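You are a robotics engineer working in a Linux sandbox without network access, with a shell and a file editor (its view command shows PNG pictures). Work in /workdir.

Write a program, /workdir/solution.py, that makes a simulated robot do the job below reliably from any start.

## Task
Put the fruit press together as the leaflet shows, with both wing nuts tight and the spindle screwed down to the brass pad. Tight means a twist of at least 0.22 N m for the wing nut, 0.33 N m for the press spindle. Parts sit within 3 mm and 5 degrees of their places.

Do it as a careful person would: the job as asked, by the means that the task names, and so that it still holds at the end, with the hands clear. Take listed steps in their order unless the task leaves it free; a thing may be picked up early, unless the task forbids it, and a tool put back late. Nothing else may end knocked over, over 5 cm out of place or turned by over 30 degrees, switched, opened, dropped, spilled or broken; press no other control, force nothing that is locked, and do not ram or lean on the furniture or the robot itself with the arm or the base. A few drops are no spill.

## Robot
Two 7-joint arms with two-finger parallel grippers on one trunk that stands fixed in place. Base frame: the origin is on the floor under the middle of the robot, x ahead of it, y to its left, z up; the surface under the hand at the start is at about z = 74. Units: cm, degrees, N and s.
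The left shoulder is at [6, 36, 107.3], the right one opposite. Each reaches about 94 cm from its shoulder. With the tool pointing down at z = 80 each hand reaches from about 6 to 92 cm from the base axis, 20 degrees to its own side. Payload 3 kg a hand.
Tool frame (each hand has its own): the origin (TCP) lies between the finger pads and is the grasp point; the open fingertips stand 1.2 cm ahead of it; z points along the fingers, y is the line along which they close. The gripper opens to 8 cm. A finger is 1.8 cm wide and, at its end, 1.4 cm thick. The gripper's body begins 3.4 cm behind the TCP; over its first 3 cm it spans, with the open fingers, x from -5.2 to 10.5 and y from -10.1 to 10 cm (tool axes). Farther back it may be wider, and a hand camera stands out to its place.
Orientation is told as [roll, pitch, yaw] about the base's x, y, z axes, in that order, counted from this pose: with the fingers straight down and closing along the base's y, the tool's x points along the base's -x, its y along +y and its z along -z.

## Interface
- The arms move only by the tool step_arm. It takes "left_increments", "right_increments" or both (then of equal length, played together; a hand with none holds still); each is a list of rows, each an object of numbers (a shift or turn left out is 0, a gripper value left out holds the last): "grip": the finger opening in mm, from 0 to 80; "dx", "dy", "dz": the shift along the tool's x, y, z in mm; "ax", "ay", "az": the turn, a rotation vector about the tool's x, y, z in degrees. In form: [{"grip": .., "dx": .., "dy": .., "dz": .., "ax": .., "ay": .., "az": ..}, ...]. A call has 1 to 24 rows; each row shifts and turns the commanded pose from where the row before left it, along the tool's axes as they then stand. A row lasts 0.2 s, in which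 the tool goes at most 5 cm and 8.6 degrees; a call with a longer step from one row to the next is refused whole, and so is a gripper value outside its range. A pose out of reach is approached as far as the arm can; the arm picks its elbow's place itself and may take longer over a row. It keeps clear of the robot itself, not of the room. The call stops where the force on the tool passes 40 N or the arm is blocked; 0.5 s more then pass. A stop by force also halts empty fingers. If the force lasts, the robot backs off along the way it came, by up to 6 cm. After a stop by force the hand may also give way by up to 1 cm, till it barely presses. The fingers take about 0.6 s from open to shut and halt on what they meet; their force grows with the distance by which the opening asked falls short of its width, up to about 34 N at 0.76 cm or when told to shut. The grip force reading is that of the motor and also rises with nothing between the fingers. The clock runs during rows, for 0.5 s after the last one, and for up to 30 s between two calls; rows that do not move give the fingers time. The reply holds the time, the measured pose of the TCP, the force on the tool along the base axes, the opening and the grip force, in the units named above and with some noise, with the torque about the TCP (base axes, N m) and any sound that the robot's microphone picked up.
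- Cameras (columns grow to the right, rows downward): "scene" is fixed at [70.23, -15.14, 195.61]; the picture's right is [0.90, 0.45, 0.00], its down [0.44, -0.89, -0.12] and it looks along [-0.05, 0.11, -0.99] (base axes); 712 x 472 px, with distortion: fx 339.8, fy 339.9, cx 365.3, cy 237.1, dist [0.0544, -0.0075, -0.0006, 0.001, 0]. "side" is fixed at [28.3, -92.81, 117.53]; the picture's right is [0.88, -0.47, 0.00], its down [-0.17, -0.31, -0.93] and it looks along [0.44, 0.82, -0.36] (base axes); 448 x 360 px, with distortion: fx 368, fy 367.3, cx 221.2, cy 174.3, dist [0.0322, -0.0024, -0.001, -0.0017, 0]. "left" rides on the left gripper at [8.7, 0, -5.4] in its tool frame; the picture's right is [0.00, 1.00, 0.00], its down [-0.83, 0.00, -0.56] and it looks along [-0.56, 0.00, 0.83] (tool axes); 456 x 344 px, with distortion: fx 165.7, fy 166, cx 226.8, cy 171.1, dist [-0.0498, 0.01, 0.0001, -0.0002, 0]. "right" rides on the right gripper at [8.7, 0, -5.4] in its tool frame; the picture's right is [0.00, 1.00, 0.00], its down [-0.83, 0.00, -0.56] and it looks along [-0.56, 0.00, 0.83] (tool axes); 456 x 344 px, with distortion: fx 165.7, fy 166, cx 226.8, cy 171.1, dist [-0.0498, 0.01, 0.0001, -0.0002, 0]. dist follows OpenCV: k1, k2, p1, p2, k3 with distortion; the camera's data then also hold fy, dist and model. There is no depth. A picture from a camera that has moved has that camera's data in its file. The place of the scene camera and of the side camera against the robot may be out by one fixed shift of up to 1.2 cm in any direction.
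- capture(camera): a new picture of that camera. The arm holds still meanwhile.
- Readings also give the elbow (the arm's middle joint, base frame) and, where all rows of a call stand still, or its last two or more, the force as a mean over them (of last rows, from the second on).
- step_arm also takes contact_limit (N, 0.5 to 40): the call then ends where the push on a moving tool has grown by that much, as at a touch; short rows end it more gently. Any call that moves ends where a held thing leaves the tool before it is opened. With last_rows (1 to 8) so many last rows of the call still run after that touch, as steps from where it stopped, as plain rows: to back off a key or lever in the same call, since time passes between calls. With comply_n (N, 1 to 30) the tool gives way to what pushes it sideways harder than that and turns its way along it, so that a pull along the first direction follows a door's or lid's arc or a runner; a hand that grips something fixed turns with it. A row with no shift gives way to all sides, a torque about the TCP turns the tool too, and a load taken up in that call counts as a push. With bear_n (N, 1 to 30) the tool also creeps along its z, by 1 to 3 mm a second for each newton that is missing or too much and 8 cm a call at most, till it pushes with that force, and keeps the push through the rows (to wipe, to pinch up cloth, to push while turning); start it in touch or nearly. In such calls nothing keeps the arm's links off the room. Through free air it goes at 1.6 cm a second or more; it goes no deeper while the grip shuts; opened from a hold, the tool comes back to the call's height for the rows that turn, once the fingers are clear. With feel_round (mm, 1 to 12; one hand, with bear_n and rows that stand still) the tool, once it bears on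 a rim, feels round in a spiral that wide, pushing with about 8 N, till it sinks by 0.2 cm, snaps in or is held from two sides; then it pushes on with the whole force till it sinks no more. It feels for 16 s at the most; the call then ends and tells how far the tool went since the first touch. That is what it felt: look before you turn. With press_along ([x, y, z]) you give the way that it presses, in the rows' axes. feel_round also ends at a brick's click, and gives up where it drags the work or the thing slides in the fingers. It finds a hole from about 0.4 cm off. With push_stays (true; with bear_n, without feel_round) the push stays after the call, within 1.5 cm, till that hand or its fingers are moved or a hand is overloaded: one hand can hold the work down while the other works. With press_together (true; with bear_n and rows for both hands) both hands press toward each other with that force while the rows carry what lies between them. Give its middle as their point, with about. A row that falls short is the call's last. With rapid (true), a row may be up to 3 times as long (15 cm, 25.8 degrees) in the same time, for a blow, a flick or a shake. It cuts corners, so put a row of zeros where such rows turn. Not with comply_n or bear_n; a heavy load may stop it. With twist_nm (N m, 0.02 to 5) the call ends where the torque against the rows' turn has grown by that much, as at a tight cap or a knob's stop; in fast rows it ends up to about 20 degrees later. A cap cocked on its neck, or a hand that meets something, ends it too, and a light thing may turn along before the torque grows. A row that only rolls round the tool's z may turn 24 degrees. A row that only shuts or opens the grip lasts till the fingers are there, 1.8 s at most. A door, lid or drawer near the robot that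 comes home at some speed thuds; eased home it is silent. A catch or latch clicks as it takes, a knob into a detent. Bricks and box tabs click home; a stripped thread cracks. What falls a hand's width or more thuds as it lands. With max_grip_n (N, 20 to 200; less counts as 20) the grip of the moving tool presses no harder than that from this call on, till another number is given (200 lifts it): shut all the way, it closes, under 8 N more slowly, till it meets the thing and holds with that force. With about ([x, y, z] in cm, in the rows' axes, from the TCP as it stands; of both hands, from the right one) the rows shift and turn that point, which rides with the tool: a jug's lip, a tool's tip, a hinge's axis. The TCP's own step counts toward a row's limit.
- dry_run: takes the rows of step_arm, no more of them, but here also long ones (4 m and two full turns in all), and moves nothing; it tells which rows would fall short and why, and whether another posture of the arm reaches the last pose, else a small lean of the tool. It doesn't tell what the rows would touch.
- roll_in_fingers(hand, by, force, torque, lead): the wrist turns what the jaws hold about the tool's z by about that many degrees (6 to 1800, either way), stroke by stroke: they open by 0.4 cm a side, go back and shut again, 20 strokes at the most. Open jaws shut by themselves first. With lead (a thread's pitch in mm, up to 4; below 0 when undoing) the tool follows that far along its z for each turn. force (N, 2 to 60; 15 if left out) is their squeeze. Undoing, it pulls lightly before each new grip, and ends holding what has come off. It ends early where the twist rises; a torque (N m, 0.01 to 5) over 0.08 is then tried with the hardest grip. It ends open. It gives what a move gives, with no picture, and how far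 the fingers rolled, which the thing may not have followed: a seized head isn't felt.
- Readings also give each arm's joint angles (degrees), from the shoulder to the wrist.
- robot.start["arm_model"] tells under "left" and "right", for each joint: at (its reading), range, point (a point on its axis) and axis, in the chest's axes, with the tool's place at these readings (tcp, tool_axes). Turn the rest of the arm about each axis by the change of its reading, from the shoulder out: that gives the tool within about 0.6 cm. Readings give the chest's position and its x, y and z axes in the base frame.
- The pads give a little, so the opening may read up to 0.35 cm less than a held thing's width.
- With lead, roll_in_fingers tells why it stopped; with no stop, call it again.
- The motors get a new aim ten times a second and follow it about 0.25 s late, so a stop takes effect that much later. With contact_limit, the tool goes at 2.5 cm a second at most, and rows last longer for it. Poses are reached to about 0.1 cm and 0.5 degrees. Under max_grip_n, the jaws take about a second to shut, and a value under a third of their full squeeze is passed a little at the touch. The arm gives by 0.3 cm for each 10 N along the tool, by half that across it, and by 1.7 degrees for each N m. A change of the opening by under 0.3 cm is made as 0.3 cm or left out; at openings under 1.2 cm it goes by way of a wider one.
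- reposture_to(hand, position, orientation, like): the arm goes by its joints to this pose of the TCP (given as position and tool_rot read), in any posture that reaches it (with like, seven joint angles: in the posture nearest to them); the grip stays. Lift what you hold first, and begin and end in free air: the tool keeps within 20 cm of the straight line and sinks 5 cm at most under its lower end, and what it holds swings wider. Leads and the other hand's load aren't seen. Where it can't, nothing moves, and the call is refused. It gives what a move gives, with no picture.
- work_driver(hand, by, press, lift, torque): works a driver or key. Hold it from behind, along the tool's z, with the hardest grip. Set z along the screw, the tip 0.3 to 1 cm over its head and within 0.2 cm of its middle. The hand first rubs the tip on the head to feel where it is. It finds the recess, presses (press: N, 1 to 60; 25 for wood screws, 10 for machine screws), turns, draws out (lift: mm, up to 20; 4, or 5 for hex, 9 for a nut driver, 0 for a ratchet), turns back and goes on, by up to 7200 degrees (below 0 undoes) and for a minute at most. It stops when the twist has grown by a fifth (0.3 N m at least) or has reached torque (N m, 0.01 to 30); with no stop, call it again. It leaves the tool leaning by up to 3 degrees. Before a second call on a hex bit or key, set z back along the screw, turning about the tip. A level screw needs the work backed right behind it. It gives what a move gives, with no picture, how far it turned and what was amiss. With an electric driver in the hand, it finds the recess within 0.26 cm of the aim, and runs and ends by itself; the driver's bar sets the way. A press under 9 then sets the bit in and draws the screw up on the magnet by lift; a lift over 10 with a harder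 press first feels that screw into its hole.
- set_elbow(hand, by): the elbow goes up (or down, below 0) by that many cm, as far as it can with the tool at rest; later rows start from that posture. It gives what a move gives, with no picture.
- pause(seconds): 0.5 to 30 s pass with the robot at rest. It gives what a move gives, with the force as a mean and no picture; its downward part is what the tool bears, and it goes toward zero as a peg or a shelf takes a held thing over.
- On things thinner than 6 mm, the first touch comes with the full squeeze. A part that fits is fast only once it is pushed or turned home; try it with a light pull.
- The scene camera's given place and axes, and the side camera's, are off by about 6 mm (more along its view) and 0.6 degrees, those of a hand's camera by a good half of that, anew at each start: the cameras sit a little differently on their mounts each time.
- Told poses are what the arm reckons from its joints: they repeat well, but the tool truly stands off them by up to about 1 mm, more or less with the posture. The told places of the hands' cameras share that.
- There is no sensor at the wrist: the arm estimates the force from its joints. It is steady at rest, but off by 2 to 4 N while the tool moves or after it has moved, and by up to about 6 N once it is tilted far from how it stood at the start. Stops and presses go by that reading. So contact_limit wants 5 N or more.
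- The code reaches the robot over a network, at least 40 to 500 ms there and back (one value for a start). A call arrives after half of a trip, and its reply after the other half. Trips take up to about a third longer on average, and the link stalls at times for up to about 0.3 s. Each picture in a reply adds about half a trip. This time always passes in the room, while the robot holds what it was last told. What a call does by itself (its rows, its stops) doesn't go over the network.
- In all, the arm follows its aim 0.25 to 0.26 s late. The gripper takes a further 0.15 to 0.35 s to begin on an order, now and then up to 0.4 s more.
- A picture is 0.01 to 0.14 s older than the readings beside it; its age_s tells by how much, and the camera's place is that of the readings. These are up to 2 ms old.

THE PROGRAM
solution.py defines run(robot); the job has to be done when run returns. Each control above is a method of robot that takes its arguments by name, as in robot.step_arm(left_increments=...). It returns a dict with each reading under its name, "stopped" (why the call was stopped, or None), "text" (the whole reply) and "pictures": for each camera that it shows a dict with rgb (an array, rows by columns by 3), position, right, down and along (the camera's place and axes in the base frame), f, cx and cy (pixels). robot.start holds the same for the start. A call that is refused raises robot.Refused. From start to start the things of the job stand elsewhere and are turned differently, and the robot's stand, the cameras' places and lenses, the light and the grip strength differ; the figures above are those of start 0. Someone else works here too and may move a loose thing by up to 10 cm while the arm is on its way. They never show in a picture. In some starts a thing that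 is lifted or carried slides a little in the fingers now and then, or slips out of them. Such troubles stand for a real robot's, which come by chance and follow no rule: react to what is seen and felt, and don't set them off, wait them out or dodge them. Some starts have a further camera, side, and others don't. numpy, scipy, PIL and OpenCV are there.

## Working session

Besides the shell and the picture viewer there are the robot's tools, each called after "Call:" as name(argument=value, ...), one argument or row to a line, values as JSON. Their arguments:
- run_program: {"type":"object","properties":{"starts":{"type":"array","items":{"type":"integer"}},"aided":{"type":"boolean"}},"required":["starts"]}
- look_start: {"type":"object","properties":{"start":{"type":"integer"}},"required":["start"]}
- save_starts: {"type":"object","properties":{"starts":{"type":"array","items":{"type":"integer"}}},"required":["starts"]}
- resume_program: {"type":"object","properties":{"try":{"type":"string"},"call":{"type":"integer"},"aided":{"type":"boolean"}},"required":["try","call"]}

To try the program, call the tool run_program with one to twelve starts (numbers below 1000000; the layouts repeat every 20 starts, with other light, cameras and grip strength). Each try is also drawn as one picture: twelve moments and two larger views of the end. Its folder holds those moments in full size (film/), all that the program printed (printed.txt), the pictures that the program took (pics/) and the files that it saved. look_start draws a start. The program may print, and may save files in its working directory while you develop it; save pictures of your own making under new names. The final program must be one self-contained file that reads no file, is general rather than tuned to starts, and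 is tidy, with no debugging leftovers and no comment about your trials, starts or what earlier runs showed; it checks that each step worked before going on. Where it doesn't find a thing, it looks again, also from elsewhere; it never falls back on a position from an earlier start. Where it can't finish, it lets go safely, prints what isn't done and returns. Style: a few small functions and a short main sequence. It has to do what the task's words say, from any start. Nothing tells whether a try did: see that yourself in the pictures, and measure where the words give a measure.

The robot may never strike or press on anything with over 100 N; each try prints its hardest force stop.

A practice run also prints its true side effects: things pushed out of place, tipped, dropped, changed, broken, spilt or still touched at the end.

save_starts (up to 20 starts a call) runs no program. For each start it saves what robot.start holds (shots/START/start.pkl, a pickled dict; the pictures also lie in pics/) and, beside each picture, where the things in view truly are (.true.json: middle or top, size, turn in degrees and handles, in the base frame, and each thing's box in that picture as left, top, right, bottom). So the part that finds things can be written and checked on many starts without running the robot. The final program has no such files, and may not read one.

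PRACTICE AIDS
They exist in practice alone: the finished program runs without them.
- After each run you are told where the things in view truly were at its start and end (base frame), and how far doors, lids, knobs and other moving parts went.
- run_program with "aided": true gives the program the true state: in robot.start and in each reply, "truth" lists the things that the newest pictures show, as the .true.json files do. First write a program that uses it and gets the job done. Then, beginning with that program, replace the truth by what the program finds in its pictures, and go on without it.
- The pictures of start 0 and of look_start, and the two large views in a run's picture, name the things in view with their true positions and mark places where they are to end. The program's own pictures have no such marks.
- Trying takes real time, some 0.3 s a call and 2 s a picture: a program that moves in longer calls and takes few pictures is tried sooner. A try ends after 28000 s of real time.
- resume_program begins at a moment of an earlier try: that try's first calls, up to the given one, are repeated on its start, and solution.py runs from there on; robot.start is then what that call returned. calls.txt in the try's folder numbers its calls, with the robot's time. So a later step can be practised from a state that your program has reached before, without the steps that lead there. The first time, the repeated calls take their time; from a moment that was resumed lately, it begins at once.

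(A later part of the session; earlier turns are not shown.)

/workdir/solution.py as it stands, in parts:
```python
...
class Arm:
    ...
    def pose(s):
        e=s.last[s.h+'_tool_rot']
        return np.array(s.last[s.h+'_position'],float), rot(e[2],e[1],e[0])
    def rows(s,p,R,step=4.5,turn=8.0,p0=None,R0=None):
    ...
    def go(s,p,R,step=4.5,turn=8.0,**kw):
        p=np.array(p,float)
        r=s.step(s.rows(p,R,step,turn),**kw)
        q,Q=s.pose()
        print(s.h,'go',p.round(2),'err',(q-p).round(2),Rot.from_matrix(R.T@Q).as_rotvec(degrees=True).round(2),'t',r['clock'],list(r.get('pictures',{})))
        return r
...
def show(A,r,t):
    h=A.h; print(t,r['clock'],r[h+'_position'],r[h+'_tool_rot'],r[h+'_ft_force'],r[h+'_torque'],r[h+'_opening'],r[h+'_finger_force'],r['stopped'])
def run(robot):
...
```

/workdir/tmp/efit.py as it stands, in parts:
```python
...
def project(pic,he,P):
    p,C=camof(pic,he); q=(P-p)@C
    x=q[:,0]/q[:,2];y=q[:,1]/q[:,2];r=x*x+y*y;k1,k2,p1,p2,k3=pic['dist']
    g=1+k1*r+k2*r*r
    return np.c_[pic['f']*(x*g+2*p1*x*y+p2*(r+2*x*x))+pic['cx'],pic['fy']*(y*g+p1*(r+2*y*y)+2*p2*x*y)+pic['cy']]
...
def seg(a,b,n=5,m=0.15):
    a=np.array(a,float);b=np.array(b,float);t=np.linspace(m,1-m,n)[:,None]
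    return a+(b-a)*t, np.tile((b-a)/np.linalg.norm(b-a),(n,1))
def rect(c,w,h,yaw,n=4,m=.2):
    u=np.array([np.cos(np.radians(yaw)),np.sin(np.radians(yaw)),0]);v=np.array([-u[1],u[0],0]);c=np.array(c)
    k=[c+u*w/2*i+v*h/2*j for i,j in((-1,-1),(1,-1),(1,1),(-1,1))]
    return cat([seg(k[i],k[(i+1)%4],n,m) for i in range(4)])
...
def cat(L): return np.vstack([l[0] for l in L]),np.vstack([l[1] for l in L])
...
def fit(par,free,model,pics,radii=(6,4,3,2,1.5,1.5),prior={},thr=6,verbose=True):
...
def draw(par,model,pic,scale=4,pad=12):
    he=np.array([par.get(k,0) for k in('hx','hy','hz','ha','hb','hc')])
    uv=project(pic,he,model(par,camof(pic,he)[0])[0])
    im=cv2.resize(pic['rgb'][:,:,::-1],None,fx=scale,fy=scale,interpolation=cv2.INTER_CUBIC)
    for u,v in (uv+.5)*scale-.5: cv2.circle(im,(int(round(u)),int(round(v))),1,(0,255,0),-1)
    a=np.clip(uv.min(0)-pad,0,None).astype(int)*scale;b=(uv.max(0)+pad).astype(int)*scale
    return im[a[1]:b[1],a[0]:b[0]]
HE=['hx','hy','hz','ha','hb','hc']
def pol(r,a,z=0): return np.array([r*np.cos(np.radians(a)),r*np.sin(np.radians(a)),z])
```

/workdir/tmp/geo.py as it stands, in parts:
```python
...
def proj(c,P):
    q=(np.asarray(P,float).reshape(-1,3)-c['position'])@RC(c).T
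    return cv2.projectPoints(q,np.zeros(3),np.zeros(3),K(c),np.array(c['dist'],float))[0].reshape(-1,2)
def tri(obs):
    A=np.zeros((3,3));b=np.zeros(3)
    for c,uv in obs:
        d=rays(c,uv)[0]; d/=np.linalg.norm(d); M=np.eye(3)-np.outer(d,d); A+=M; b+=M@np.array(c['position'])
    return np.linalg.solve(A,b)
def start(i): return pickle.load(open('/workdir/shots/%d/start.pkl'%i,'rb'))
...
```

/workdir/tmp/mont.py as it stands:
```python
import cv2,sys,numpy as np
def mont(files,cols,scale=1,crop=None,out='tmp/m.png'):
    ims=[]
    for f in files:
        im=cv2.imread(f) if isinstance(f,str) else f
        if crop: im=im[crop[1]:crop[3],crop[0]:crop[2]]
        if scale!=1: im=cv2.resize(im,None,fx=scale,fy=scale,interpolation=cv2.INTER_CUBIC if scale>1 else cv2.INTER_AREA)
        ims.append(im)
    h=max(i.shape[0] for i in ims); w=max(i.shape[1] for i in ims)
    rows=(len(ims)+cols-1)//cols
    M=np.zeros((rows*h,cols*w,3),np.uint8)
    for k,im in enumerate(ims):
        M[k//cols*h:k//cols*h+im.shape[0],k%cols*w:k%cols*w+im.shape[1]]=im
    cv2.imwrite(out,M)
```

View /workdir/tmp/a.png

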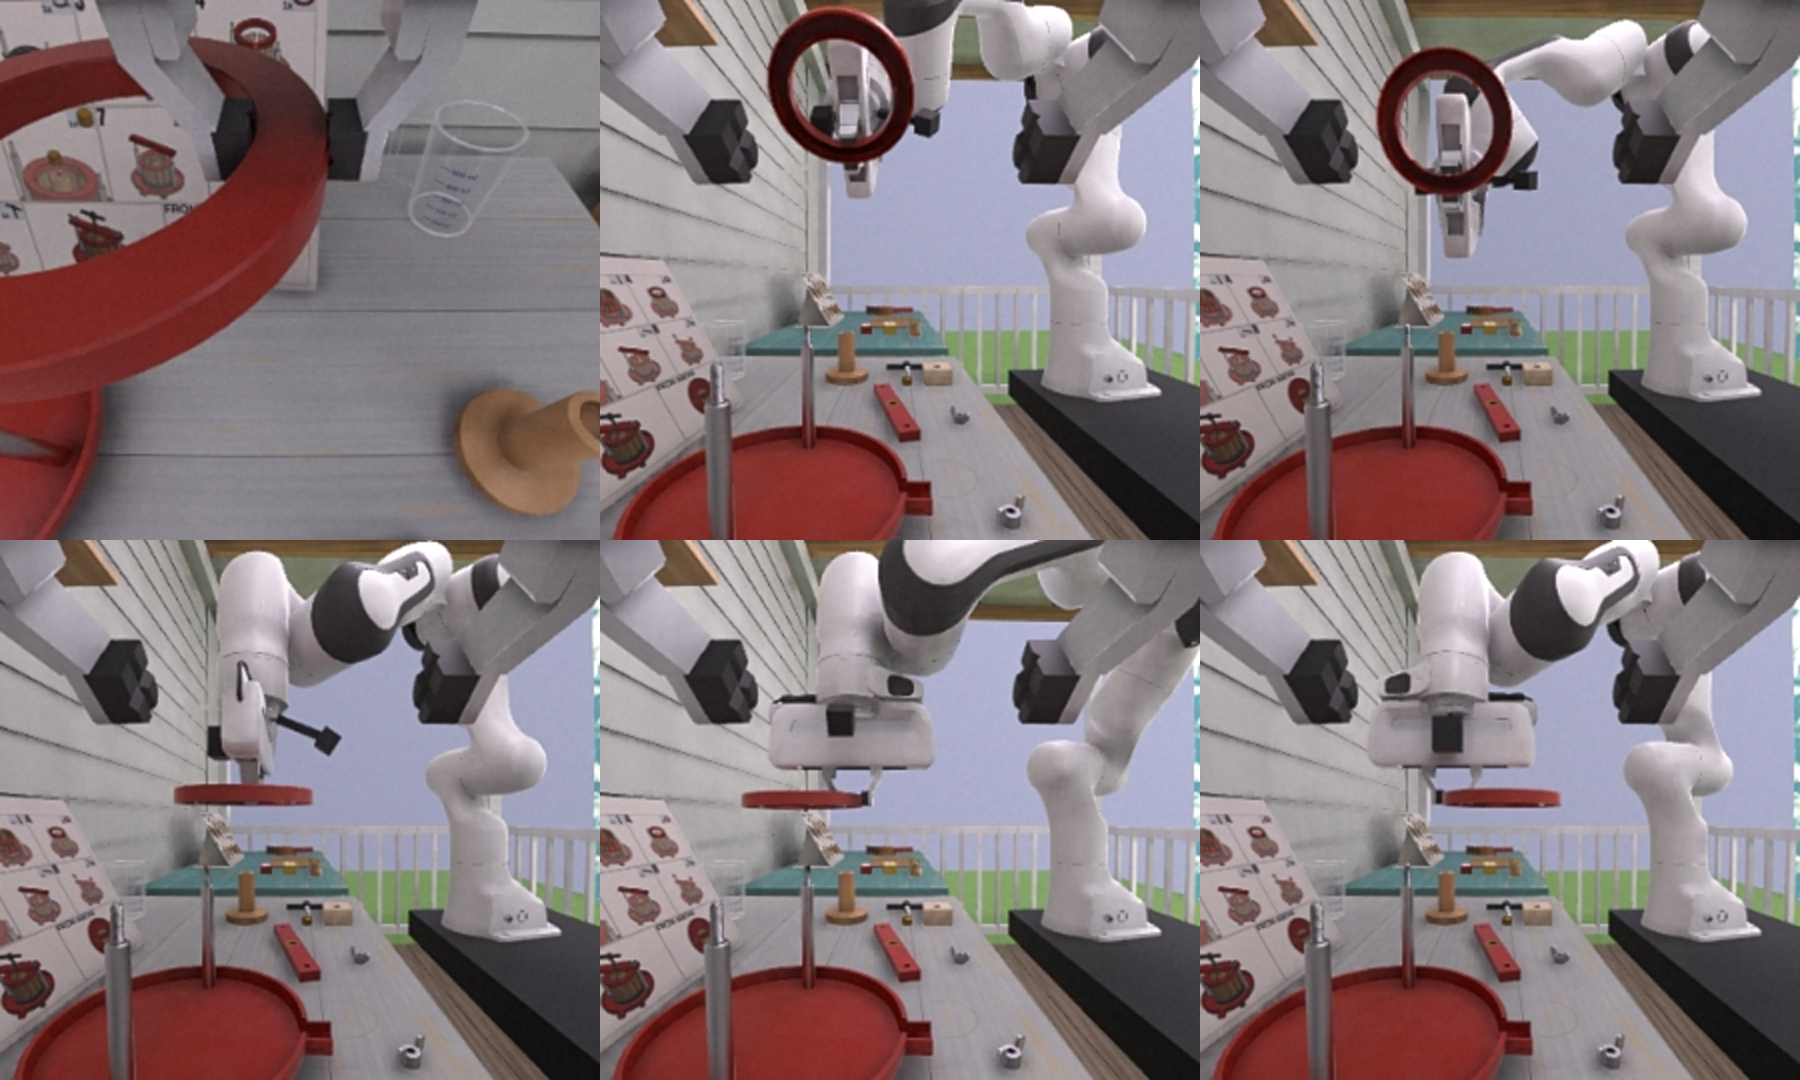

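```bash
cd /workdir; cat > tmp/m4.py <<'E'
import sys; sys.path.insert(0,'tmp')
from efit import *; from mont import mont
import geo
S=pickle.load(open('runs/004_start16/S.pkl','rb'))
pl=pickle.load(open('tmp/heL.pkl','rb')); H=np.array([pl[k] for k in HE])
def plane(c,o,u,v,ur,vr,ppc):
    U,V=np.meshgrid(np.arange(*ur,1/ppc),np.arange(*vr,1/ppc))
    P=np.array(o)+U.ravel()[:,None]*u+V.ravel()[:,None]*v
    uv=project(c,H,P).astype(np.float32).reshape(*U.shape,2)
    o=cv2.remap(c['rgb'][:,:,::-1].copy(),uv[...,0],uv[...,1],cv2.INTER_CUBIC)
    return o
def grid(o,n,k=2):
    o=o.copy();o[::n*k,::4]=(0,255,0);o[::4,::n*k]=(0,255,0);return o
a=plane(S[6],[50,-8,100],np.array([-1.,0,0]),np.array([0,0,-1.]),(-10,18),(-24,4),22)
b=plane(S[7],[50,-8,100],np.array([-1.,0,0]),np.array([0,0,-1.]),(-14,14),(-24,4),22)
r=np.radians(70);y=np.array([0,np.cos(r),np.sin(r)]);z=np.array([0,np.sin(r),-np.cos(r)])
c=plane(S[5],np.array([50,-5,108])+y*6.1+z*1.4,np.array([-1.,0,0]),-y,(-8,8),(-8,8),38)
c=np.clip((c/255.)**.6*300,0,255).astype(np.uint8)
mont([grid(a,22),grid(b,22),grid(c,38,1)],3,1,None,'tmp/a.png')
S=pickle.load(open('runs/003_start16/S.pkl','rb'))
from mont import mont
mont([S[8]['rgb'][40:150,190:420,::-1],S[7]['rgb'][80:190,130:360,::-1]],2,4,None,'tmp/b.png')
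def rack(p,eye):
    c=np.array([p['x'],p['y'],p['z']])
    L=[]
    for i in range(6):
        for j in(-1,1):
            e=c+pol((i-2.5)*p['a'],p['yaw'])+pol(j*p['b'],p['yaw']+90)
            d=eye-e; u=pol(1,p['yaw']);v=pol(1,p['yaw']+90)
            su,sv=np.sign(d@u),np.sign(d@v)
            L+=[seg(e-v*sv*p['t']/2-u*1,e-v*sv*p['t']/2+u*1,4)]
            for k in(-1,1):
                q=e+k*(u*su*1.2-v*sv*.5); L+=[seg(q-[0,0,.4],q-[0,0,4],5)]
    return cat(L)
def base(p,eye):
    return rect([p['x'],p['y'],p['zb']],p['L'],p['W'],p['yaw'],16,.04)
p=dict(x=35.45,y=35.6,z=84.55,yaw=-95,a=4.6,b=3,t=.9,zb=76.6,L=28,W=10,**{k:pl[k] for k in HE})
p=fit(p,['x','y','z','yaw','a','b'],rack,S[6:11],radii=(3,2,1.5))
p=fit(p,['zb','L','W'],base,S[6:11],radii=(6,4,3,2,1.5))
mont([cv2.imread('tmp/b.png'),np.hstack([cv2.resize(draw(p,lambda p,e:cat([rack(p,e),base(p,e)]),S[i],3),(900,440)) for i in(6,7)])],1,1,None,'tmp/b.png')
E
python3 tmp/m4.py
```

```text
n 699 mad 0.397 x=35.429(0.009) y=35.646(0.010) z=84.592(0.020) yaw=-95.770(0.054) a=4.620(0.006) b=2.994(0.009)
n 205 mad 0.221 zb=76.636(0.022) L=27.880(0.028) W=9.963(0.013)
```

View /workdir/tmp/a.png

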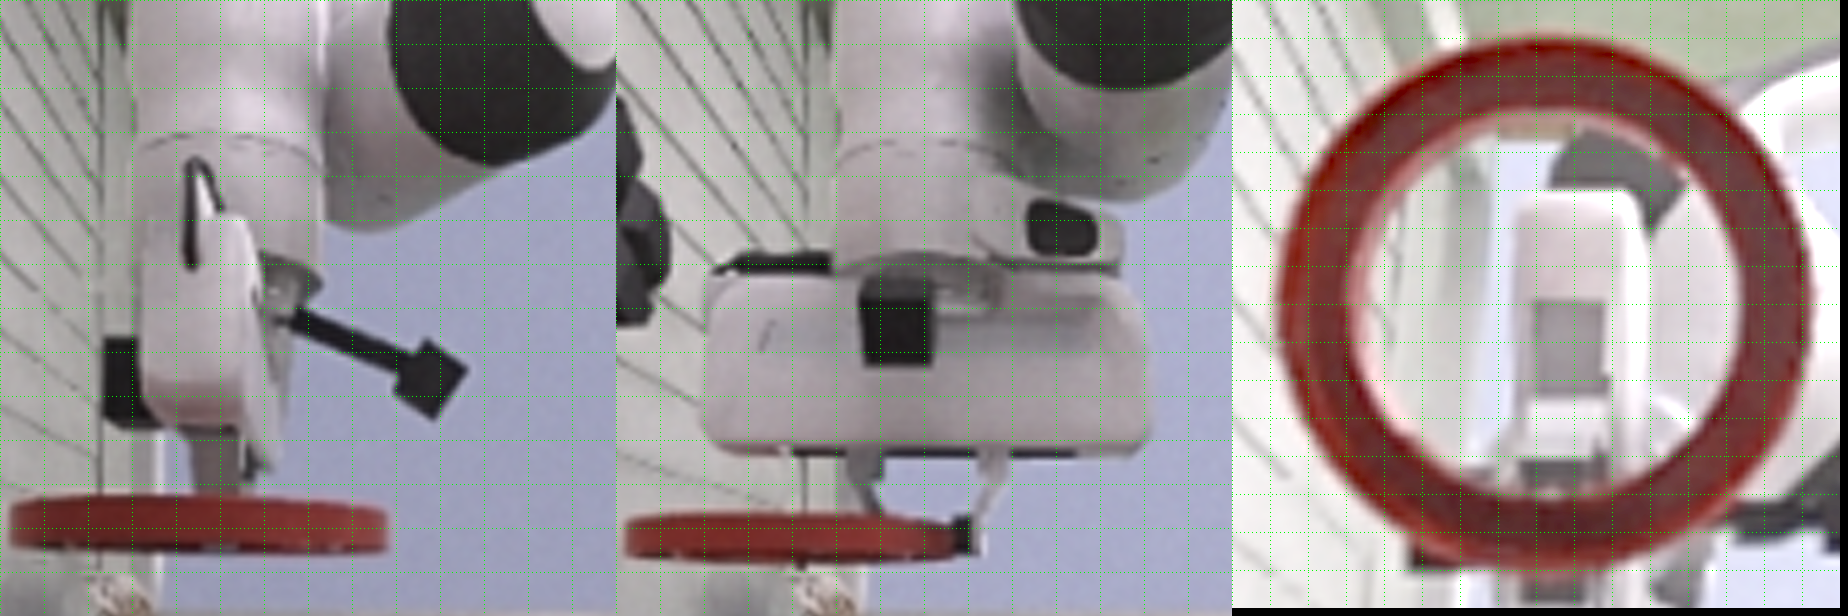

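View /workdir/tmp/b.png

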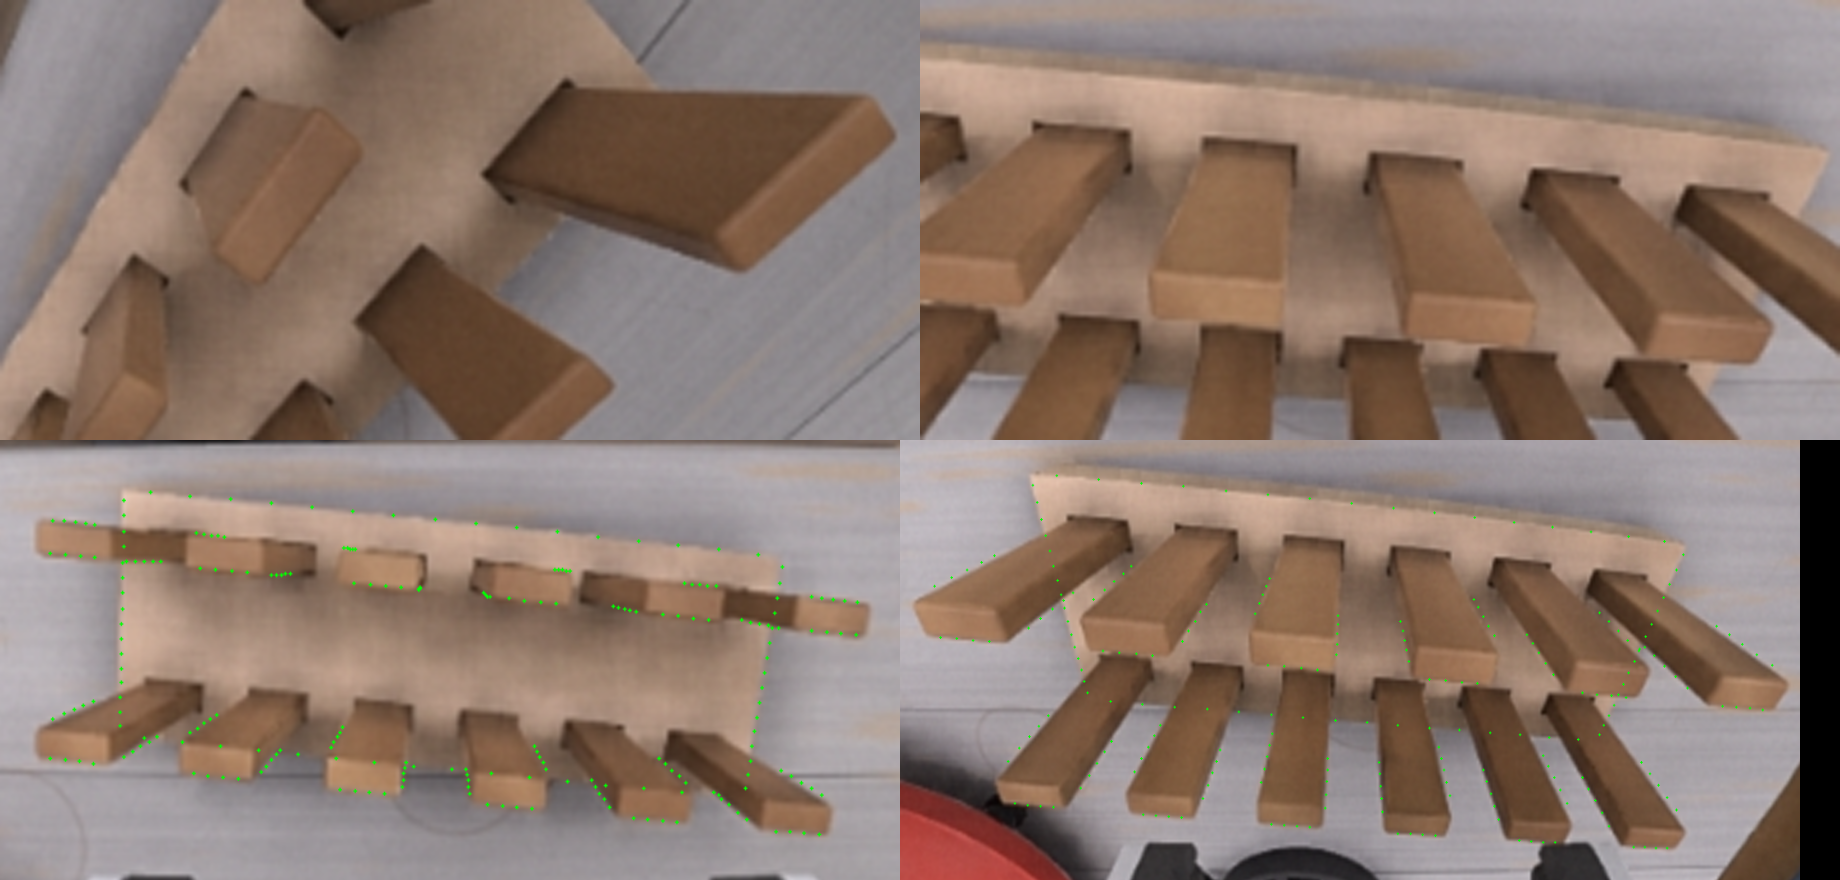

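```bash
cd /workdir; cat > tmp/m5.py <<'E'
import sys; sys.path.insert(0,'tmp')
from efit import *; from mont import mont
import geo
S=pickle.load(open('runs/003_start16/S.pkl','rb'))
p0=pickle.load(open('tmp/heL.pkl','rb'))
def ring(p,eye):
    c=np.array([p['x'],p['y'],p['z']]);L=[]
    for k in range(12):
        a=p['yaw']+15+30*k
        L.append(rect(c+pol(p['rs'],a),p['t'],p['w'],a,3,.3))
    return cat(L)
for g in(0.5,1,2.2):
    print('gamma',g)
    for i in(0,1,5):
        pic=dict(S[i]); x=(pic['rgb'].astype(np.float32)/60)**g*60/g**.5; pic['fl']=cv2.GaussianBlur(x,(0,0),.5)
        fit(p0,['x','y','z','yaw','t','w'],ring,[pic],radii=(2,1.5,1.5),thr=3)
F=pickle.load(open('tmp/FR.pkl','rb'))
B=lambda u,v:(178+(u%300+.5)/3-.5,120+(v+.5)/3-.5)
c=geo.tri([(F[36],B(160,152)),(F[37],B(471,139)),(F[38],B(757,140)),(F[39],B(1073,156)),(F[40],B(1371,164))]);print('bore',c)
t1=geo.tri([(F[36],B(216,121)),(F[37],B(562,122))]);t2=geo.tri([(F[36],B(103,189)),(F[37],B(396,203))]);print(t1,t2)
u=(t1-t2)*[1,1,0];u/=np.linalg.norm(u)
def plane(c,o,u,v,ur,vr,ppc):
    U,V=np.meshgrid(np.arange(*ur,1/ppc),np.arange(*vr,1/ppc))
    P=np.array(o)+U.ravel()[:,None]*u+V.ravel()[:,None]*v
    uv=geo.proj(c,P).astype(np.float32).reshape(*U.shape,2)
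    o=cv2.remap(c['rgb'][:,:,::-1].copy(),uv[...,0],uv[...,1],cv2.INTER_CUBIC)
    o=np.clip((o-30.)*2,0,255).astype(np.uint8)
    o[::ppc//2,::4]=(0,255,0);o[::4,::ppc//2]=(0,255,0);return o
o=c*[1,1,0]+[0,0,73.9]
mont([plane(F[40],o,u,np.array([0,0,-1.]),(-2.5,2.5),(-3.5,1),90),plane(F[39],o,u,np.array([0,0,-1.]),(-2.5,2.5),(-3.5,1),90),plane(F[36],c,u,np.cross([0,0,1],u),(-2.5,2.5),(-2,2),90)],3,1,None,'tmp/a.png')
E
python3 tmp/m5.py
```

```text
gamma 0.5
n 144 mad 0.064 x=60.285(0.002) y=31.117(0.002) z=76.062(0.005) yaw=-111.290(0.016) t=1.006(0.003) w=2.369(0.003)
n 144 mad 0.092 x=60.285(0.003) y=31.100(0.002) z=76.037(0.004) yaw=-111.358(0.019) t=1.016(0.004) w=2.409(0.004)
n 143 mad 0.147 x=60.281(0.006) y=31.112(0.004) z=76.057(0.006) yaw=-111.385(0.042) t=1.024(0.007) w=2.411(0.009)
gamma 1
n 144 mad 0.063 x=60.280(0.001) y=31.118(0.001) z=76.065(0.004) yaw=-111.296(0.015) t=1.038(0.003) w=2.413(0.003)
n 144 mad 0.072 x=60.287(0.002) y=31.100(0.001) z=76.031(0.003) yaw=-111.357(0.014) t=1.041(0.003) w=2.440(0.003)
n 143 mad 0.088 x=60.284(0.003) y=31.111(0.002) z=76.057(0.003) yaw=-111.374(0.020) t=1.046(0.003) w=2.441(0.004)
gamma 2.2
n 144 mad 0.061 x=60.279(0.001) y=31.119(0.001) z=76.068(0.004) yaw=-111.292(0.014) t=1.090(0.003) w=2.473(0.003)
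n 144 mad 0.063 x=60.290(0.002) y=31.100(0.001) z=76.029(0.003) yaw=-111.358(0.012) t=1.078(0.002) w=2.485(0.002)
n 137 mad 0.066 x=60.286(0.002) y=31.110(0.001) z=76.056(0.002) yaw=-111.379(0.013) t=1.081(0.002) w=2.484(0.003)
bore [ 34.44104987 -19.34823725  75.11392249]
[ 33.62800265 -17.99602773  75.88519486] [ 35.2421586  -20.68884628  75.92703928]
```

View /workdir/tmp/a.png

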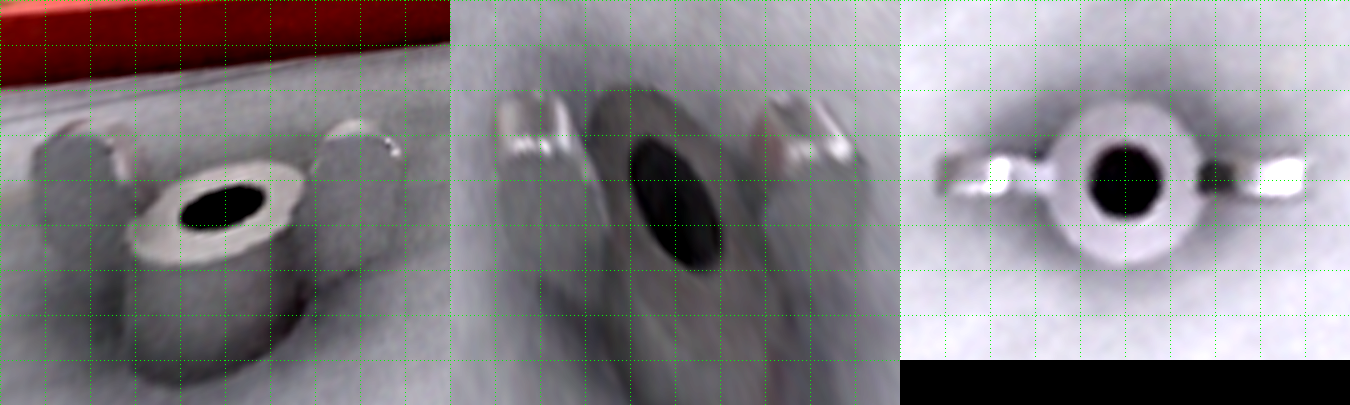

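```bash
mkdir -p /workdir/src; cd /workdir; cat > src/a_geom.py <<'E'
import itertools

import cv2
import numpy as np
from scipy.ndimage import map_coordinates
from scipy.spatial.transform import Rotation


# ---------------------------------------------------------------- poses (cm, degrees)

def frame(at=(0, 0, 0), yaw=0.0, pitch=0.0, roll=0.0):
    pose = np.eye(4)
    pose[:3, :3] = Rotation.from_euler("xyz", [roll, pitch, yaw], degrees=True).as_matrix()
    pose[:3, 3] = at
    return pose


def shift(x=0.0, y=0.0, z=0.0):
    pose = np.eye(4)
    pose[:3, 3] = x, y, z
    return pose


def nudge(six):
    """The pose that a shift and a rotation vector describe."""
    pose = shift(*six[:3])
    pose[:3, :3] = cv2.Rodrigues(np.radians(np.array(six[3:6], float)))[0]
    return pose


def offset(a, b):
    """Shift and rotation vector from pose a to pose b, in the axes of a."""
    step = inv(a) @ b
    return np.r_[step[:3, 3], Rotation.from_matrix(step[:3, :3]).as_rotvec(degrees=True)]


def carry(pose, points):
    return np.asarray(points, float) @ pose[:3, :3].T + pose[:3, 3]


def heading(pose):
    return np.degrees(np.arctan2(pose[1, 0], pose[0, 0]))


def lean(pose):
    return np.degrees(np.arccos(np.clip(pose[2, 2], -1, 1)))


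def wrap(angle, period=360.0):
    return (angle + period / 2) % period - period / 2


def polar(radius, angle, z=0.0):
    return np.array([radius * np.cos(np.radians(angle)), radius * np.sin(np.radians(angle)), z])


inv, norm = np.linalg.inv, np.linalg.norm
DOWN = np.diag([-1.0, 1.0, -1.0, 1.0])


def tool(at, yaw=0.0, pitch=0.0):
    """A hand that points down; a positive pitch raises its camera."""
    return frame(at, yaw, pitch) @ DOWN


# ---------------------------------------------------------------- solids

def line(a, b, gap=0.3):
    """Points and directions along a straight edge, clear of its ends."""
    length = norm(np.subtract(b, a))
    trim = min(0.25, 0.3 * length) / length
    along = np.linspace(trim, 1 - trim, max(3, int(length / gap)))[:, None]
    return np.hstack([a + along * np.subtract(b, a), np.subtract(b, a) / length + 0 * along])


def circle(radius, at=(0, 0, 0), gap=0.3):
    angle = np.linspace(0, 2 * np.pi, max(20, int(2 * np.pi * radius / gap)), endpoint=False)
    c, s = np.cos(angle), np.sin(angle)
    return np.c_[at + radius * np.c_[c, s, 0 * c], -s, c, 0 * c]


def rectangle(x, y, pose):
    corners = carry(pose, np.array([(-1, -1, 0), (1, -1, 0), (1, 1, 0), (-1, 1, 0)]) * [x / 2, y / 2, 0])
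    return np.vstack([line(corners[k - 1], corners[k]) for k in range(4)])


def slab(start, way, half):
    """Where rays enter and leave the layers between -half and half."""
    way = np.where(abs(way) < 1e-9, 1e-9, way)
    a, b = (-half - start) / way, (half - start) / way
    return np.minimum(a, b), np.maximum(a, b)


def outside(excess):
    return norm(np.maximum(excess, 0), axis=1) + np.minimum(excess.max(1), 0)


class Box:
    def __init__(self, x, y, z, pose=np.eye(4)):
        spans = np.sort(np.array([s if np.ndim(s) else (-s / 2, s / 2) for s in (x, y, z)], float))
        self.pose = pose @ shift(*spans.mean(1))
        self.back = inv(self.pose)
        self.half = np.diff(spans)[:, 0] / 2

    def skin(self):
        axes = [np.linspace(-h, h, 2 + int(2 * h / 0.9)) for h in self.half]
        grid = np.stack(np.meshgrid(*axes), -1).reshape(-1, 3)
        return grid[(abs(grid) > self.half - 1e-6).any(1)]

    def distance(self, points):
        return outside(abs(points) - self.half)

    def hides(self, points, eye, grow):
        enter, leave = slab(points, eye - points, self.half + grow)
        return np.maximum(enter.max(1), 0) < np.minimum(leave.min(1), 1)

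    def outline(self, eye):
        edges = [np.zeros((0, 6))]
        for k, a, b in itertools.product(range(3), (-1, 1), (-1, 1)):
            i, j = (k + 1) % 3, (k + 2) % 3
            if (a * eye[i] > self.half[i]) != (b * eye[j] > self.half[j]):
                ends = np.tile(self.half, (2, 1))
                ends[:, i], ends[:, j], ends[0, k] = a * self.half[i], b * self.half[j], -self.half[k]
                edges.append(line(*ends))
        return np.vstack(edges)


class Tube:
    def __init__(self, radius, z, bore=0.0, pose=np.eye(4)):
        self.pose = pose @ shift(z=np.mean(z))
        self.back = inv(self.pose)
        self.radius, self.bore, self.half = radius, bore, (z[1] - z[0]) / 2

    def skin(self):
        levels = np.linspace(-self.half, self.half, 2 + int(2 * self.half / 0.9))
        return np.vstack([circle(r, (0, 0, z), 0.9)[:, :3] for z in levels for r in {self.radius, self.bore or self.radius}])

    def distance(self, points):
        r = norm(points[:, :2], axis=1)
        radial = np.maximum(r - self.radius, self.bore - r) if self.bore else r - self.radius
        return outside(np.c_[radial, abs(points[:, 2]) - self.half])

    def hides(self, points, eye, grow):
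        way = eye - points
        a = (way[:, :2] ** 2).sum(1) + 1e-12
        middle = -(points[:, :2] * way[:, :2]).sum(1) / a
        miss = ((points[:, :2] + middle[:, None] * way[:, :2]) ** 2).sum(1)
        outer, inner = (np.sqrt(np.maximum(max(r, 0) ** 2 - miss, 0) / a) for r in (self.radius + grow, self.bore - grow))
        enter, leave = slab(points[:, 2], way[:, 2], self.half + grow)
        enter, leave = np.maximum(np.maximum(enter, 0), middle - outer), np.minimum(np.minimum(leave, 1), middle + outer)
        return (enter < leave) & ~((enter > middle - inner) & (leave < middle + inner))

    def outline(self, eye):
        edges = [np.zeros((0, 6))]
        for end, (radius, side) in itertools.product((-1, 1), ((self.radius, 1), (self.bore, -1))):
            if radius:
                rim = circle(radius, (0, 0, end * self.half))
                wall_seen = side * ((eye - rim[:, :3])[:, :2] * rim[:, :2]).sum(1) > 0
                edges.append(rim[wall_seen != (end * eye[2] > self.half)])
        if norm(eye[:2]) > self.radius:
            for side in (-1, 1):
                angle = np.degrees(np.arctan2(eye[1], eye[0]) + side * np.arccos(self.radius / norm(eye[:2])))
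                edges.append(line(polar(self.radius, angle, -self.half), polar(self.radius, angle, self.half)))
        return np.vstack(edges)


class Shape:
    """Solids, and the rims of the dark holes in their upper faces."""

    def __init__(self, solids, holes=(), drawn=None):
        self.solids, self.drawn = solids, solids[:drawn]
        self.holes = np.vstack([np.zeros((0, 6)), *holes])
        self.skin = np.vstack([carry(s.pose, s.skin()) for s in solids])
        self.middle = (self.skin.min(0) + self.skin.max(0)) / 2
        self.size = norm(self.skin - self.middle, axis=1).max()

    def distance(self, points):
        return np.min([s.distance(carry(s.back, points)) for s in self.solids], axis=0)

    def hides(self, points, eye, grow):
        return np.any([s.hides(carry(s.back, points), carry(s.back, eye), grow) for s in self.solids], axis=0)

    def edges(self, eye):
        """The edges seen from an eye: rows of point, direction and a flag for the rim of a hole."""
        facing = eye[2] - self.holes[:, 2] > 0.15 * norm(eye - self.holes[:, :3], axis=1)
        rows = [np.c_[self.holes, np.ones(len(self.holes))][facing]]
        for solid in self.drawn:
            edge = solid.outline(carry(solid.back, eye))
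            rows.append(np.c_[carry(solid.pose, edge[:, :3]), edge[:, 3:] @ solid.pose[:3, :3].T, np.zeros(len(edge))])
        rows = np.vstack(rows)
        return rows[~self.hides(rows[:, :3], eye, -0.02)]


# ---------------------------------------------------------------- the parts, each with its origin under its middle

ROD, FLOOR, SHOULDER, ROD_TOP = 9.2, 2.8, 15.2, 17.8
RODS = [shift(x=side * ROD) for side in (1, -1)]
SOCKETS = [frame(polar(6.0, angle, 0.4), angle - 90) for angle in range(15, 360, 30)]
SLOTS = [shift(4.6 * (k - 2.5), row, 0.6) for row in (3, -3) for k in range(6)]
ACROSS = frame(roll=90)

PAN = Shape([Tube(11.9, (2.4, 4.4), 11.5)]
            + [Tube(0.7, (FLOOR + 3, SHOULDER), pose=rod) for rod in RODS]
            + [Tube(0.4, (SHOULDER, ROD_TOP), pose=rod) for rod in RODS]
            + [Tube(0.7, (FLOOR, FLOOR + 3), pose=rod) for rod in RODS] + [Tube(11.5, (2.4, FLOOR))], drawn=5)
RING = Shape([Tube(7.25, (0, 2.0), 5.05)] + [Tube(1.4, (0, 0.8), 0.8, rod) for rod in RODS],
             [rectangle(2.48, 1.08, socket @ shift(z=1.6)) for socket in SOCKETS])
RACK = Shape([Box(27.9, 10.0, (0, 2.6))])
STAVE = Shape([Box(2.4, 1.0, (0, 10.0))])
HOOP = Shape([Tube(7.1, (0, 1.45), 5.05)])
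RAM = Shape([Tube(4.85, (0, 1.8)), Tube(1.9, (1.8, 10.8))], [circle(1.24, (0, 0, 10.8), 0.2)])
PAD = Shape([Tube(1.2, (0, 1.55))])
BAR = Shape([Box(22.0, 3.2, (0, 1.6))],
            [circle(0.7, (0, 0, 1.6), 0.15)] + [circle(0.45, (side * ROD, 0, 1.6)) for side in (1, -1)])
NUT = Shape([Tube(0.9, (0, 1.2))] + [Box((side * 0.9, side * 2.0), 0.4, (0.3, 2.05)) for side in (1, -1)],
            [circle(0.41, (0, 0, 1.2))], drawn=0)
BLOCK = Shape([Box(6.0, 6.0, (0, 3.6))], [circle(0.78, (0, 0, 3.6), 0.15)])
SPINDLE = Shape([Tube(0.7, (-5.0, 5.0), pose=shift(z=7.6) @ ACROSS), Tube(1.1, (6.6, 8.6)), Tube(0.68, (0.6, 6.6)),
                 Tube(0.5, (0, 0.6))])

PALM = Shape([Box(4.4, 20.4, (-7, -3.4)), Box(6.4, 20.4, (-11.5, -7)), Box((-5.2, -2), 3.2, (-8.6, -4.2)),
              Box((7.8, 11.3), 2.8, (-8.2, -4.2)), Box((2, 8), 1.2, (-9.5, -6.5)), Tube(4.5, (-22, -11.5)),
              Box((-2, 7), (-9, 0), (-16, -11.5))])


def fingers(opening):
    layers = ((1.8, 0, 1.4, -0.7, 1.2), (2.1, 0.6, 2.2, -1.9, -0.7), (2.1, 0.6, 2.7, -3.5, -1.9))
    return Shape([Box(width, (side * (opening / 2 + inner), side * (opening / 2 + outer)), (back, front))
                  for side in (1, -1) for width, inner, outer, back, front in layers])
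E
cat > src/b_view.py <<'E'


# ---------------------------------------------------------------- pictures

MOUNT = np.array([[0, -0.8273, -0.5618, 8.65], [1, 0, 0, 0], [0, -0.5618, 0.8273, -5.35], [0, 0, 0, 1.0]])


class View:
    """One picture, with the camera that took it."""

    def __init__(self, picture, arm=None):
        self.arm, self.told = arm, np.eye(4)
        axes = np.array([picture[key] for key in ("right", "down", "along")], float).T
        self.told[:3, :3], self.told[:3, 3] = Rotation.from_matrix(axes).as_matrix(), picture["position"]
        self.focal = np.array([picture["f"], picture.get("fy", picture["f"])])
        self.centre = np.array([picture["cx"], picture["cy"]])
        self.dist = np.array(picture.get("dist", np.zeros(5)), float)
        self.rgb = np.asarray(picture["rgb"], np.float32)
        self.soft = cv2.GaussianBlur(self.rgb, (0, 0), 0.5)
        self.light = cv2.GaussianBlur((self.rgb / 255) ** 2.2, (0, 0), 0.5)
        self.hand = arm.pose.copy() if arm else None
        self.jaws = fingers(arm.opening) if arm else None

    @property
    def camera(self):
        return self.told @ self.arm.skew if self.arm else self.told

    def pixels(self, points, camera=None):
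        seen = carry(inv(self.camera if camera is None else camera), points)
        x, y = (seen[:, :2] / np.maximum(seen[:, 2:], 0.5)).T
        r, (k1, k2, p1, p2, k3) = np.minimum(x * x + y * y, 4.0), self.dist
        gain = 1 + r * (k1 + r * (k2 + r * k3))
        bent = np.c_[x * gain + 2 * p1 * x * y + p2 * (r + 2 * x * x), y * gain + p1 * (r + 2 * y * y) + 2 * p2 * x * y]
        return bent * self.focal + self.centre

    def shows(self, points, others=()):
        """Which points lie in the picture, behind neither the hand nor the other (shape, pose) pairs."""
        eye, pixels = self.camera[:3, 3], self.pixels(points)
        shown = ((pixels > 4) & (pixels < np.array(self.rgb.shape[1::-1]) - 5)).all(1)
        shown &= carry(inv(self.camera), points)[:, 2] > 1
        if self.arm:
            way = carry(inv(self.hand), points) - carry(inv(self.hand), eye)
            shown &= way[:, 2] > -0.36 * way[:, 0]
            others = [*others, (self.jaws, self.hand)]
        for shape, pose in others:
            shown &= ~shape.hides(carry(inv(pose), points), carry(inv(pose), eye), 0.15)
        return shown

    def profiles(self, image, pixels, normals, steps):
        side = np.c_[-normals[:, 1], normals[:, 0]]
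        spots = (pixels[:, None, None] + steps[:, None, None] * normals[:, None, None]
                 + np.array([-0.8, 0, 0.8])[:, None] * side[:, None, None])
        return np.stack([map_coordinates(image[..., k], [spots[..., 1], spots[..., 0]], order=1, mode="nearest").mean(2)
                         for k in range(3)], -1)

    def snap(self, pixels, normals, dark, reach):
        """How far along its normal each point's nearest clear edge lies, and how strong it is."""
        steps = np.arange(-reach - 1.25, reach + 1.3, 0.25)
        profile = self.profiles(self.soft, pixels, normals, steps)
        change = profile[:, 6:] - profile[:, :-6]
        level = (profile[:, 6:] + profile[:, :-6]).mean(2) / 2
        slope = np.where(dark[:, None], change.sum(2) / np.sqrt(3), norm(change, axis=2)) * np.sqrt(100 / (level + 20))
        peak = (slope[:, 1:-1] >= slope[:, :-2]) & (slope[:, 1:-1] >= slope[:, 2:])
        score = np.where(peak, slope[:, 1:-1] * np.exp(-0.5 * (steps[4:-4] / reach) ** 2), 0)
        found = steps[4:-4][score.argmax(1)]
        steps = np.arange(-1.75, 1.8, 0.25)
        profile = self.profiles(self.light, pixels + found[:, None] * normals, normals, steps)
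        slope = (np.diff(profile, axis=1) * (profile[:, -4] - profile[:, 3])[:, None]).sum(2)
        slope = np.maximum(slope - 0.3 * slope.max(1, keepdims=True), 0) + 1e-12
        return found + slope @ (steps[1:] - 0.125) / slope.sum(1), score.max(1)

    def match(self, shape, pose, reach, others):
        """The shape's visible edge points, their normals in the picture, and where and how clearly they show."""
        edges = shape.edges(carry(inv(pose), self.camera[:3, 3]))
        edges = edges[self.shows(carry(pose, edges[:, :3]), others)]
        pixels = self.pixels(carry(pose, edges[:, :3]))
        along = self.pixels(carry(pose, edges[:, :3] + 0.01 * edges[:, 3:6])) - pixels
        normals = np.c_[-along[:, 1], along[:, 0]] / norm(along, axis=1)[:, None]
        found, strength = self.snap(pixels, normals, edges[:, 6] > 0, reach)
        weight = np.clip((strength - 6) / 20, 0, 1) * np.where(edges[:, 6] > 0, 1.5, 1.0)
        return edges[:, :3], normals, pixels + found[:, None] * normals, weight


def solve(misfit, weight, start, spread, tolerance):
    """Robust Gauss-Newton steps, with the unknowns drawn toward zero within their spread."""
    x, free = start.copy(), np.flatnonzero(spread)
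    error = misfit(x)
    slope = np.stack([(misfit(x + 1e-3 * np.eye(len(x))[k]) - error) / 1e-3 for k in free], 1)
    for widen in (3, 2, 1, 1, 1):
        now = error + slope @ (x - start)[free]
        trust = weight / (1 + (now / (tolerance * widen)) ** 2) / (2.5 * tolerance) ** 2
        stiffness = slope.T * trust @ slope + np.diag(spread[free] ** -2.0)
        x[free] -= np.linalg.solve(stiffness, slope.T @ (trust * now) + x[free] / spread[free] ** 2)
    return x


STANDING = (1.5, 1.5, 0.1, 0, 0, 10)
SKEW = (0.4, 0.4, 0.4, 0.5, 0.5, 0.5)


def fit(shape, guess, views, spread=STANDING, reach=5, others=(), calibrate=False):
    """The pose at which the shape's edges meet those in the views, and the share of them that does.
    With calibrate, the camera's error on its mount is found along with it."""
    arm, x = views[0].arm, np.zeros(12)
    spread = np.r_[spread, np.multiply(SKEW, calibrate)].astype(float)
    if calibrate:
        x[6:] = offset(np.eye(4), arm.skew)
    for radius in [*np.geomspace(reach, 1.5, 2 + int(reach / 1.3)), 1.5]:
        matches = [view.match(shape, guess @ nudge(x), radius, others) for view in views]
        weight = np.concatenate([match[3] for match in matches])
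        if (weight > 0).sum() < 8:
            return guess, 0.0

        def misfit(x):
            pose, skew = guess @ nudge(x), nudge(x[6:])
            return np.concatenate([((view.pixels(carry(pose, points), view.told @ skew if calibrate else None) - found) * normals).sum(1)
                                   for view, (points, normals, found, _) in zip(views, matches)])

        x = solve(misfit, weight, x, spread, max(0.25, radius / 5))
        if calibrate:
            arm.skew = nudge(x[6:])
    return guess @ nudge(x), np.mean((abs(misfit(x)) < 0.8) & (weight > 0.1))
E
cat > src/c_arm.py <<'E'


# ---------------------------------------------------------------- the arms

class Setback(Exception):
    """A step did not go as planned."""


class Arm:
    def __init__(self, robot, side):
        self.robot, self.side, self.skew = robot, side, np.eye(4)
        self.sign = 1 if side == "left" else -1
        self.shoulder = np.add(robot.start["chest position"], (6, 36 * self.sign, 0))
        self.read(robot.start)
        self.aim, self.settled = self.pose.copy(), 1

    def read(self, reply):
        self.reply = reply
        roll, pitch, yaw = reply[self.side + "_tool_rot"]
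        self.pose = frame(reply[self.side + "_position"], yaw, pitch, roll) @ DOWN
        self.opening = reply[self.side + "_opening"]
        self.force = np.array(reply[self.side + "_ft_force"], float)
        self.torque = np.array(reply[self.side + "_torque"], float)

    def send(self, rows, **options):
        """Plays rows and keeps track of the commanded pose. Tells why they stopped, or None."""
        for first in range(0, len(rows), 24):
            batch = rows[first:first + 24]
            self.read(self.robot.step_arm(**{self.side + "_increments": batch}, **options))
            for row in batch:
                six = np.array([row.get(key, 0.0) for key in ("dx", "dy", "dz", "ax", "ay", "az")])
                self.aim = self.aim @ nudge(six / [10, 10, 10, 1, 1, 1])
            miss = offset(self.aim, self.pose)
            if self.reply["stopped"] or {"bear_n", "comply_n"} & set(options) or norm(miss[:3]) > 1.5 or norm(miss[3:]) > 5:
                self.aim, self.settled = self.pose.copy(), 1
            if self.reply["stopped"]:
                return self.reply["stopped"]
        return None

    def rows(self, poses):
        rows, last = [], self.aim
        for pose in poses:
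            six = offset(last, pose) * [10, 10, 10, 1, 1, 1]
            rows.append(dict(zip(("dx", "dy", "dz", "ax", "ay", "az"), map(float, six))))
            last = pose
        return rows

    def azimuth(self, pose):
        way = pose[:3, 3] - self.shoulder
        return np.degrees(np.arctan2(way[1], way[0]))

    def angles(self, pose):
        """Roll, pitch and yaw, with the yaw in the turn that the wrist can take."""
        angles = Rotation.from_matrix((pose @ DOWN)[:3, :3]).as_euler("xyz", degrees=True)
        middle = self.azimuth(pose) - 45 * self.sign
        return np.r_[angles[:2], middle + wrap(angles[2] - middle)]

    def path(self, start, end, pace=4.0):
        """Poses along a straight line, eased at both ends."""
        a, b = self.angles(start), self.angles(end)
        if norm(offset(start, end)[3:]) < 25:
            b = a + wrap(b - a)
        count = max(norm(end[:3, 3] - start[:3, 3]) / pace, abs(b - a).sum() / 8.3)
        weights = np.ones(1) if count < 0.5 else np.r_[0.5, np.ones(max(0, int(np.ceil(count)) - 1)), 0.5]
        return [frame(start[:3, 3] + s * (end[:3, 3] - start[:3, 3]), *(a + s * (b - a))[::-1]) @ DOWN
                for s in np.cumsum(weights) / weights.sum()]

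    def move(self, *poses, pace=4.0, grip=None, **options):
        steps = [step for a, b in zip((self.aim, *poses), poses) for step in self.path(a, b, pace)]
        rows = self.rows(steps)
        if grip is not None:
            rows[0]["grip"] = float(10 * grip)
        return self.send(rows, **options)

    def go(self, *poses, pace=4.0, grip=None):
        """A move through free air."""
        stopped = self.move(*poses, pace=pace, grip=grip)
        miss = offset(poses[-1], self.pose)
        if stopped or norm(miss[:3]) > 0.6 or norm(miss[3:]) > 2.5:
            raise Setback(f"the {self.side} hand did not arrive ({stopped or 'out of reach'})")
        self.settled = min(self.settled + 1, 8)
        self.aim = self.aim @ nudge(offset(self.aim, self.pose) / self.settled)

    def grip(self, opening, **options):
        self.send([{"grip": float(10 * opening)}], **options)

    def look(self):
        self.send([{}])
        return View(self.robot.capture(camera=self.side)["pictures"][self.side], self)
E
cat > src/dev.py <<'E'


# ---- development helpers
import pickle, time, os
np.set_printoptions(precision=2, suppress=True, linewidth=200)
LOG=[]
def six(T): return np.r_[T[:3,3],Rotation.from_matrix(T[:3,:3]).as_euler('xyz',degrees=True)]
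def show(A,t=''):
    r=A.reply
    print(t,'t=%.1f'%r['clock'],six(A.pose@DOWN),'F',A.force,'T',A.torque,'open',A.opening,r[A.side+'_finger_force'],r['stopped'] or '',
          {k:v for k,v in r.items() if not k.startswith(('left','right','chest')) and k not in('text','pictures','clock','stopped')} or '')
def overlay(view,items,scale=3,crop=True,others=()):
    im=cv2.resize(np.clip(255*(view.rgb/255)**.75,0,255).astype(np.uint8)[:,:,::-1],None,fx=scale,fy=scale,interpolation=cv2.INTER_CUBIC);al=[]
    for shape,pose in items:
        e=shape.edges(carry(inv(pose),view.camera[:3,3]));P=carry(pose,e[:,:3]);P=P[view.shows(P,others)]
        uv=view.pixels(P);al.append(uv)
        for u,v in (uv+.5)*scale-.5: cv2.circle(im,(int(round(u)),int(round(v))),1,(0,255,0),-1)
    uv=np.vstack(al) if al else []
    if crop and len(uv):
        a=np.clip(uv.min(0)-14,0,None).astype(int)*scale;b=(uv.max(0)+14).astype(int)*scale;im=im[a[1]:b[1],a[0]:b[0]]
    return im
def save(name,view,items,**k): cv2.imwrite(name+'.png',overlay(view,items,**k))
def lit(T): return 'np.array(%s)'%np.round(T,6).tolist()
E
cat > build.sh <<'E'
#!/bin/bash
# usage: build.sh exp.py
cd /workdir; cat src/[a-c]_*.py src/dev.py "$@" > solution.py; python3 -m py_compile solution.py
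E
chmod +x build.sh
cat > tmp/t1.py <<'E'
class FA: pass
S=pickle.load(open('runs/003_start16/S.pkl','rb'))
A={h:FA() for h in('left','right')}
def V(i):
    s=S[i];a=A[s['hand']];a.pose=np.eye(4);a.pose[:3,3],a.pose[:3,:3]=s['pose'];a.opening=s['last'][s['hand']+'_opening']
    if not hasattr(a,'skew'): a.skew=np.eye(4)
    return View(s,a)
W=[V(i) for i in range(len(S))]
print(np.mean([offset(MOUNT,inv(v.hand)@v.told) for v in W],0),np.std([offset(MOUNT,inv(v.hand)@v.told) for v in W],0))
t=time.time();p,q=fit(RING,frame((60.5,31.3,74),-109),W[:6],reach=7,calibrate=True);print(six(p),q,offset(np.eye(4),A['left'].skew),time.time()-t)
p2,q=fit(PAN,frame((55.3,3.3,74),-91),W[11:15]);print(six(p2),q)
b,q=fit(BAR,frame((45,-23.5,74),102),W[27:31],reach=7,calibrate=True);print(six(b),q,offset(np.eye(4),A['right'].skew))
p3,q=fit(PAN,frame((55.3,3.3,74),-91),W[15:20]);print(six(p3),q)
sp,q=fit(SPINDLE,frame((41.7,-41.4,74.6),-88,86.5),W[31:35],spread=(1,1,1,5,5,5));print(six(sp),q)
import sys; sys.path.insert(0,'tmp'); from mont import mont
mont([overlay(W[2],[(RING,p)]),overlay(W[16],[(PAN,p3)]),overlay(W[34],[(SPINDLE,sp)],4),overlay(W[43],[(W[43].jaws,W[43].hand)],3)],2,1,None,'tmp/a.png')
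E
./build.sh tmp/t1.py; python3 solution.py
```

```text
[-0.02 -0.04  0.   -0.02 -0.08  0.09] [0.03 0.04 0.05 0.03 0.04 0.03]
[  60.27   31.11   74.08    0.      0.   -111.28] 0.9446254071661238 [-0.27  0.06  0.29  0.13 -0.36  0.26] 0.9570651054382324
[ 55.56   3.37  74.16   0.     0.   -93.33] 0.719332679097154
[ 45.18 -23.73  73.95   0.     0.   103.22] 0.9202518363064008 [-0.19 -0.19 -0.   -0.38 -0.07  0.08]
[ 55.61   3.25  74.1    0.     0.   -92.81] 0.7337610264635124
[ 41.84 -41.5   74.25  -4.9   82.4  -93.65] 0.5909090909090909
```

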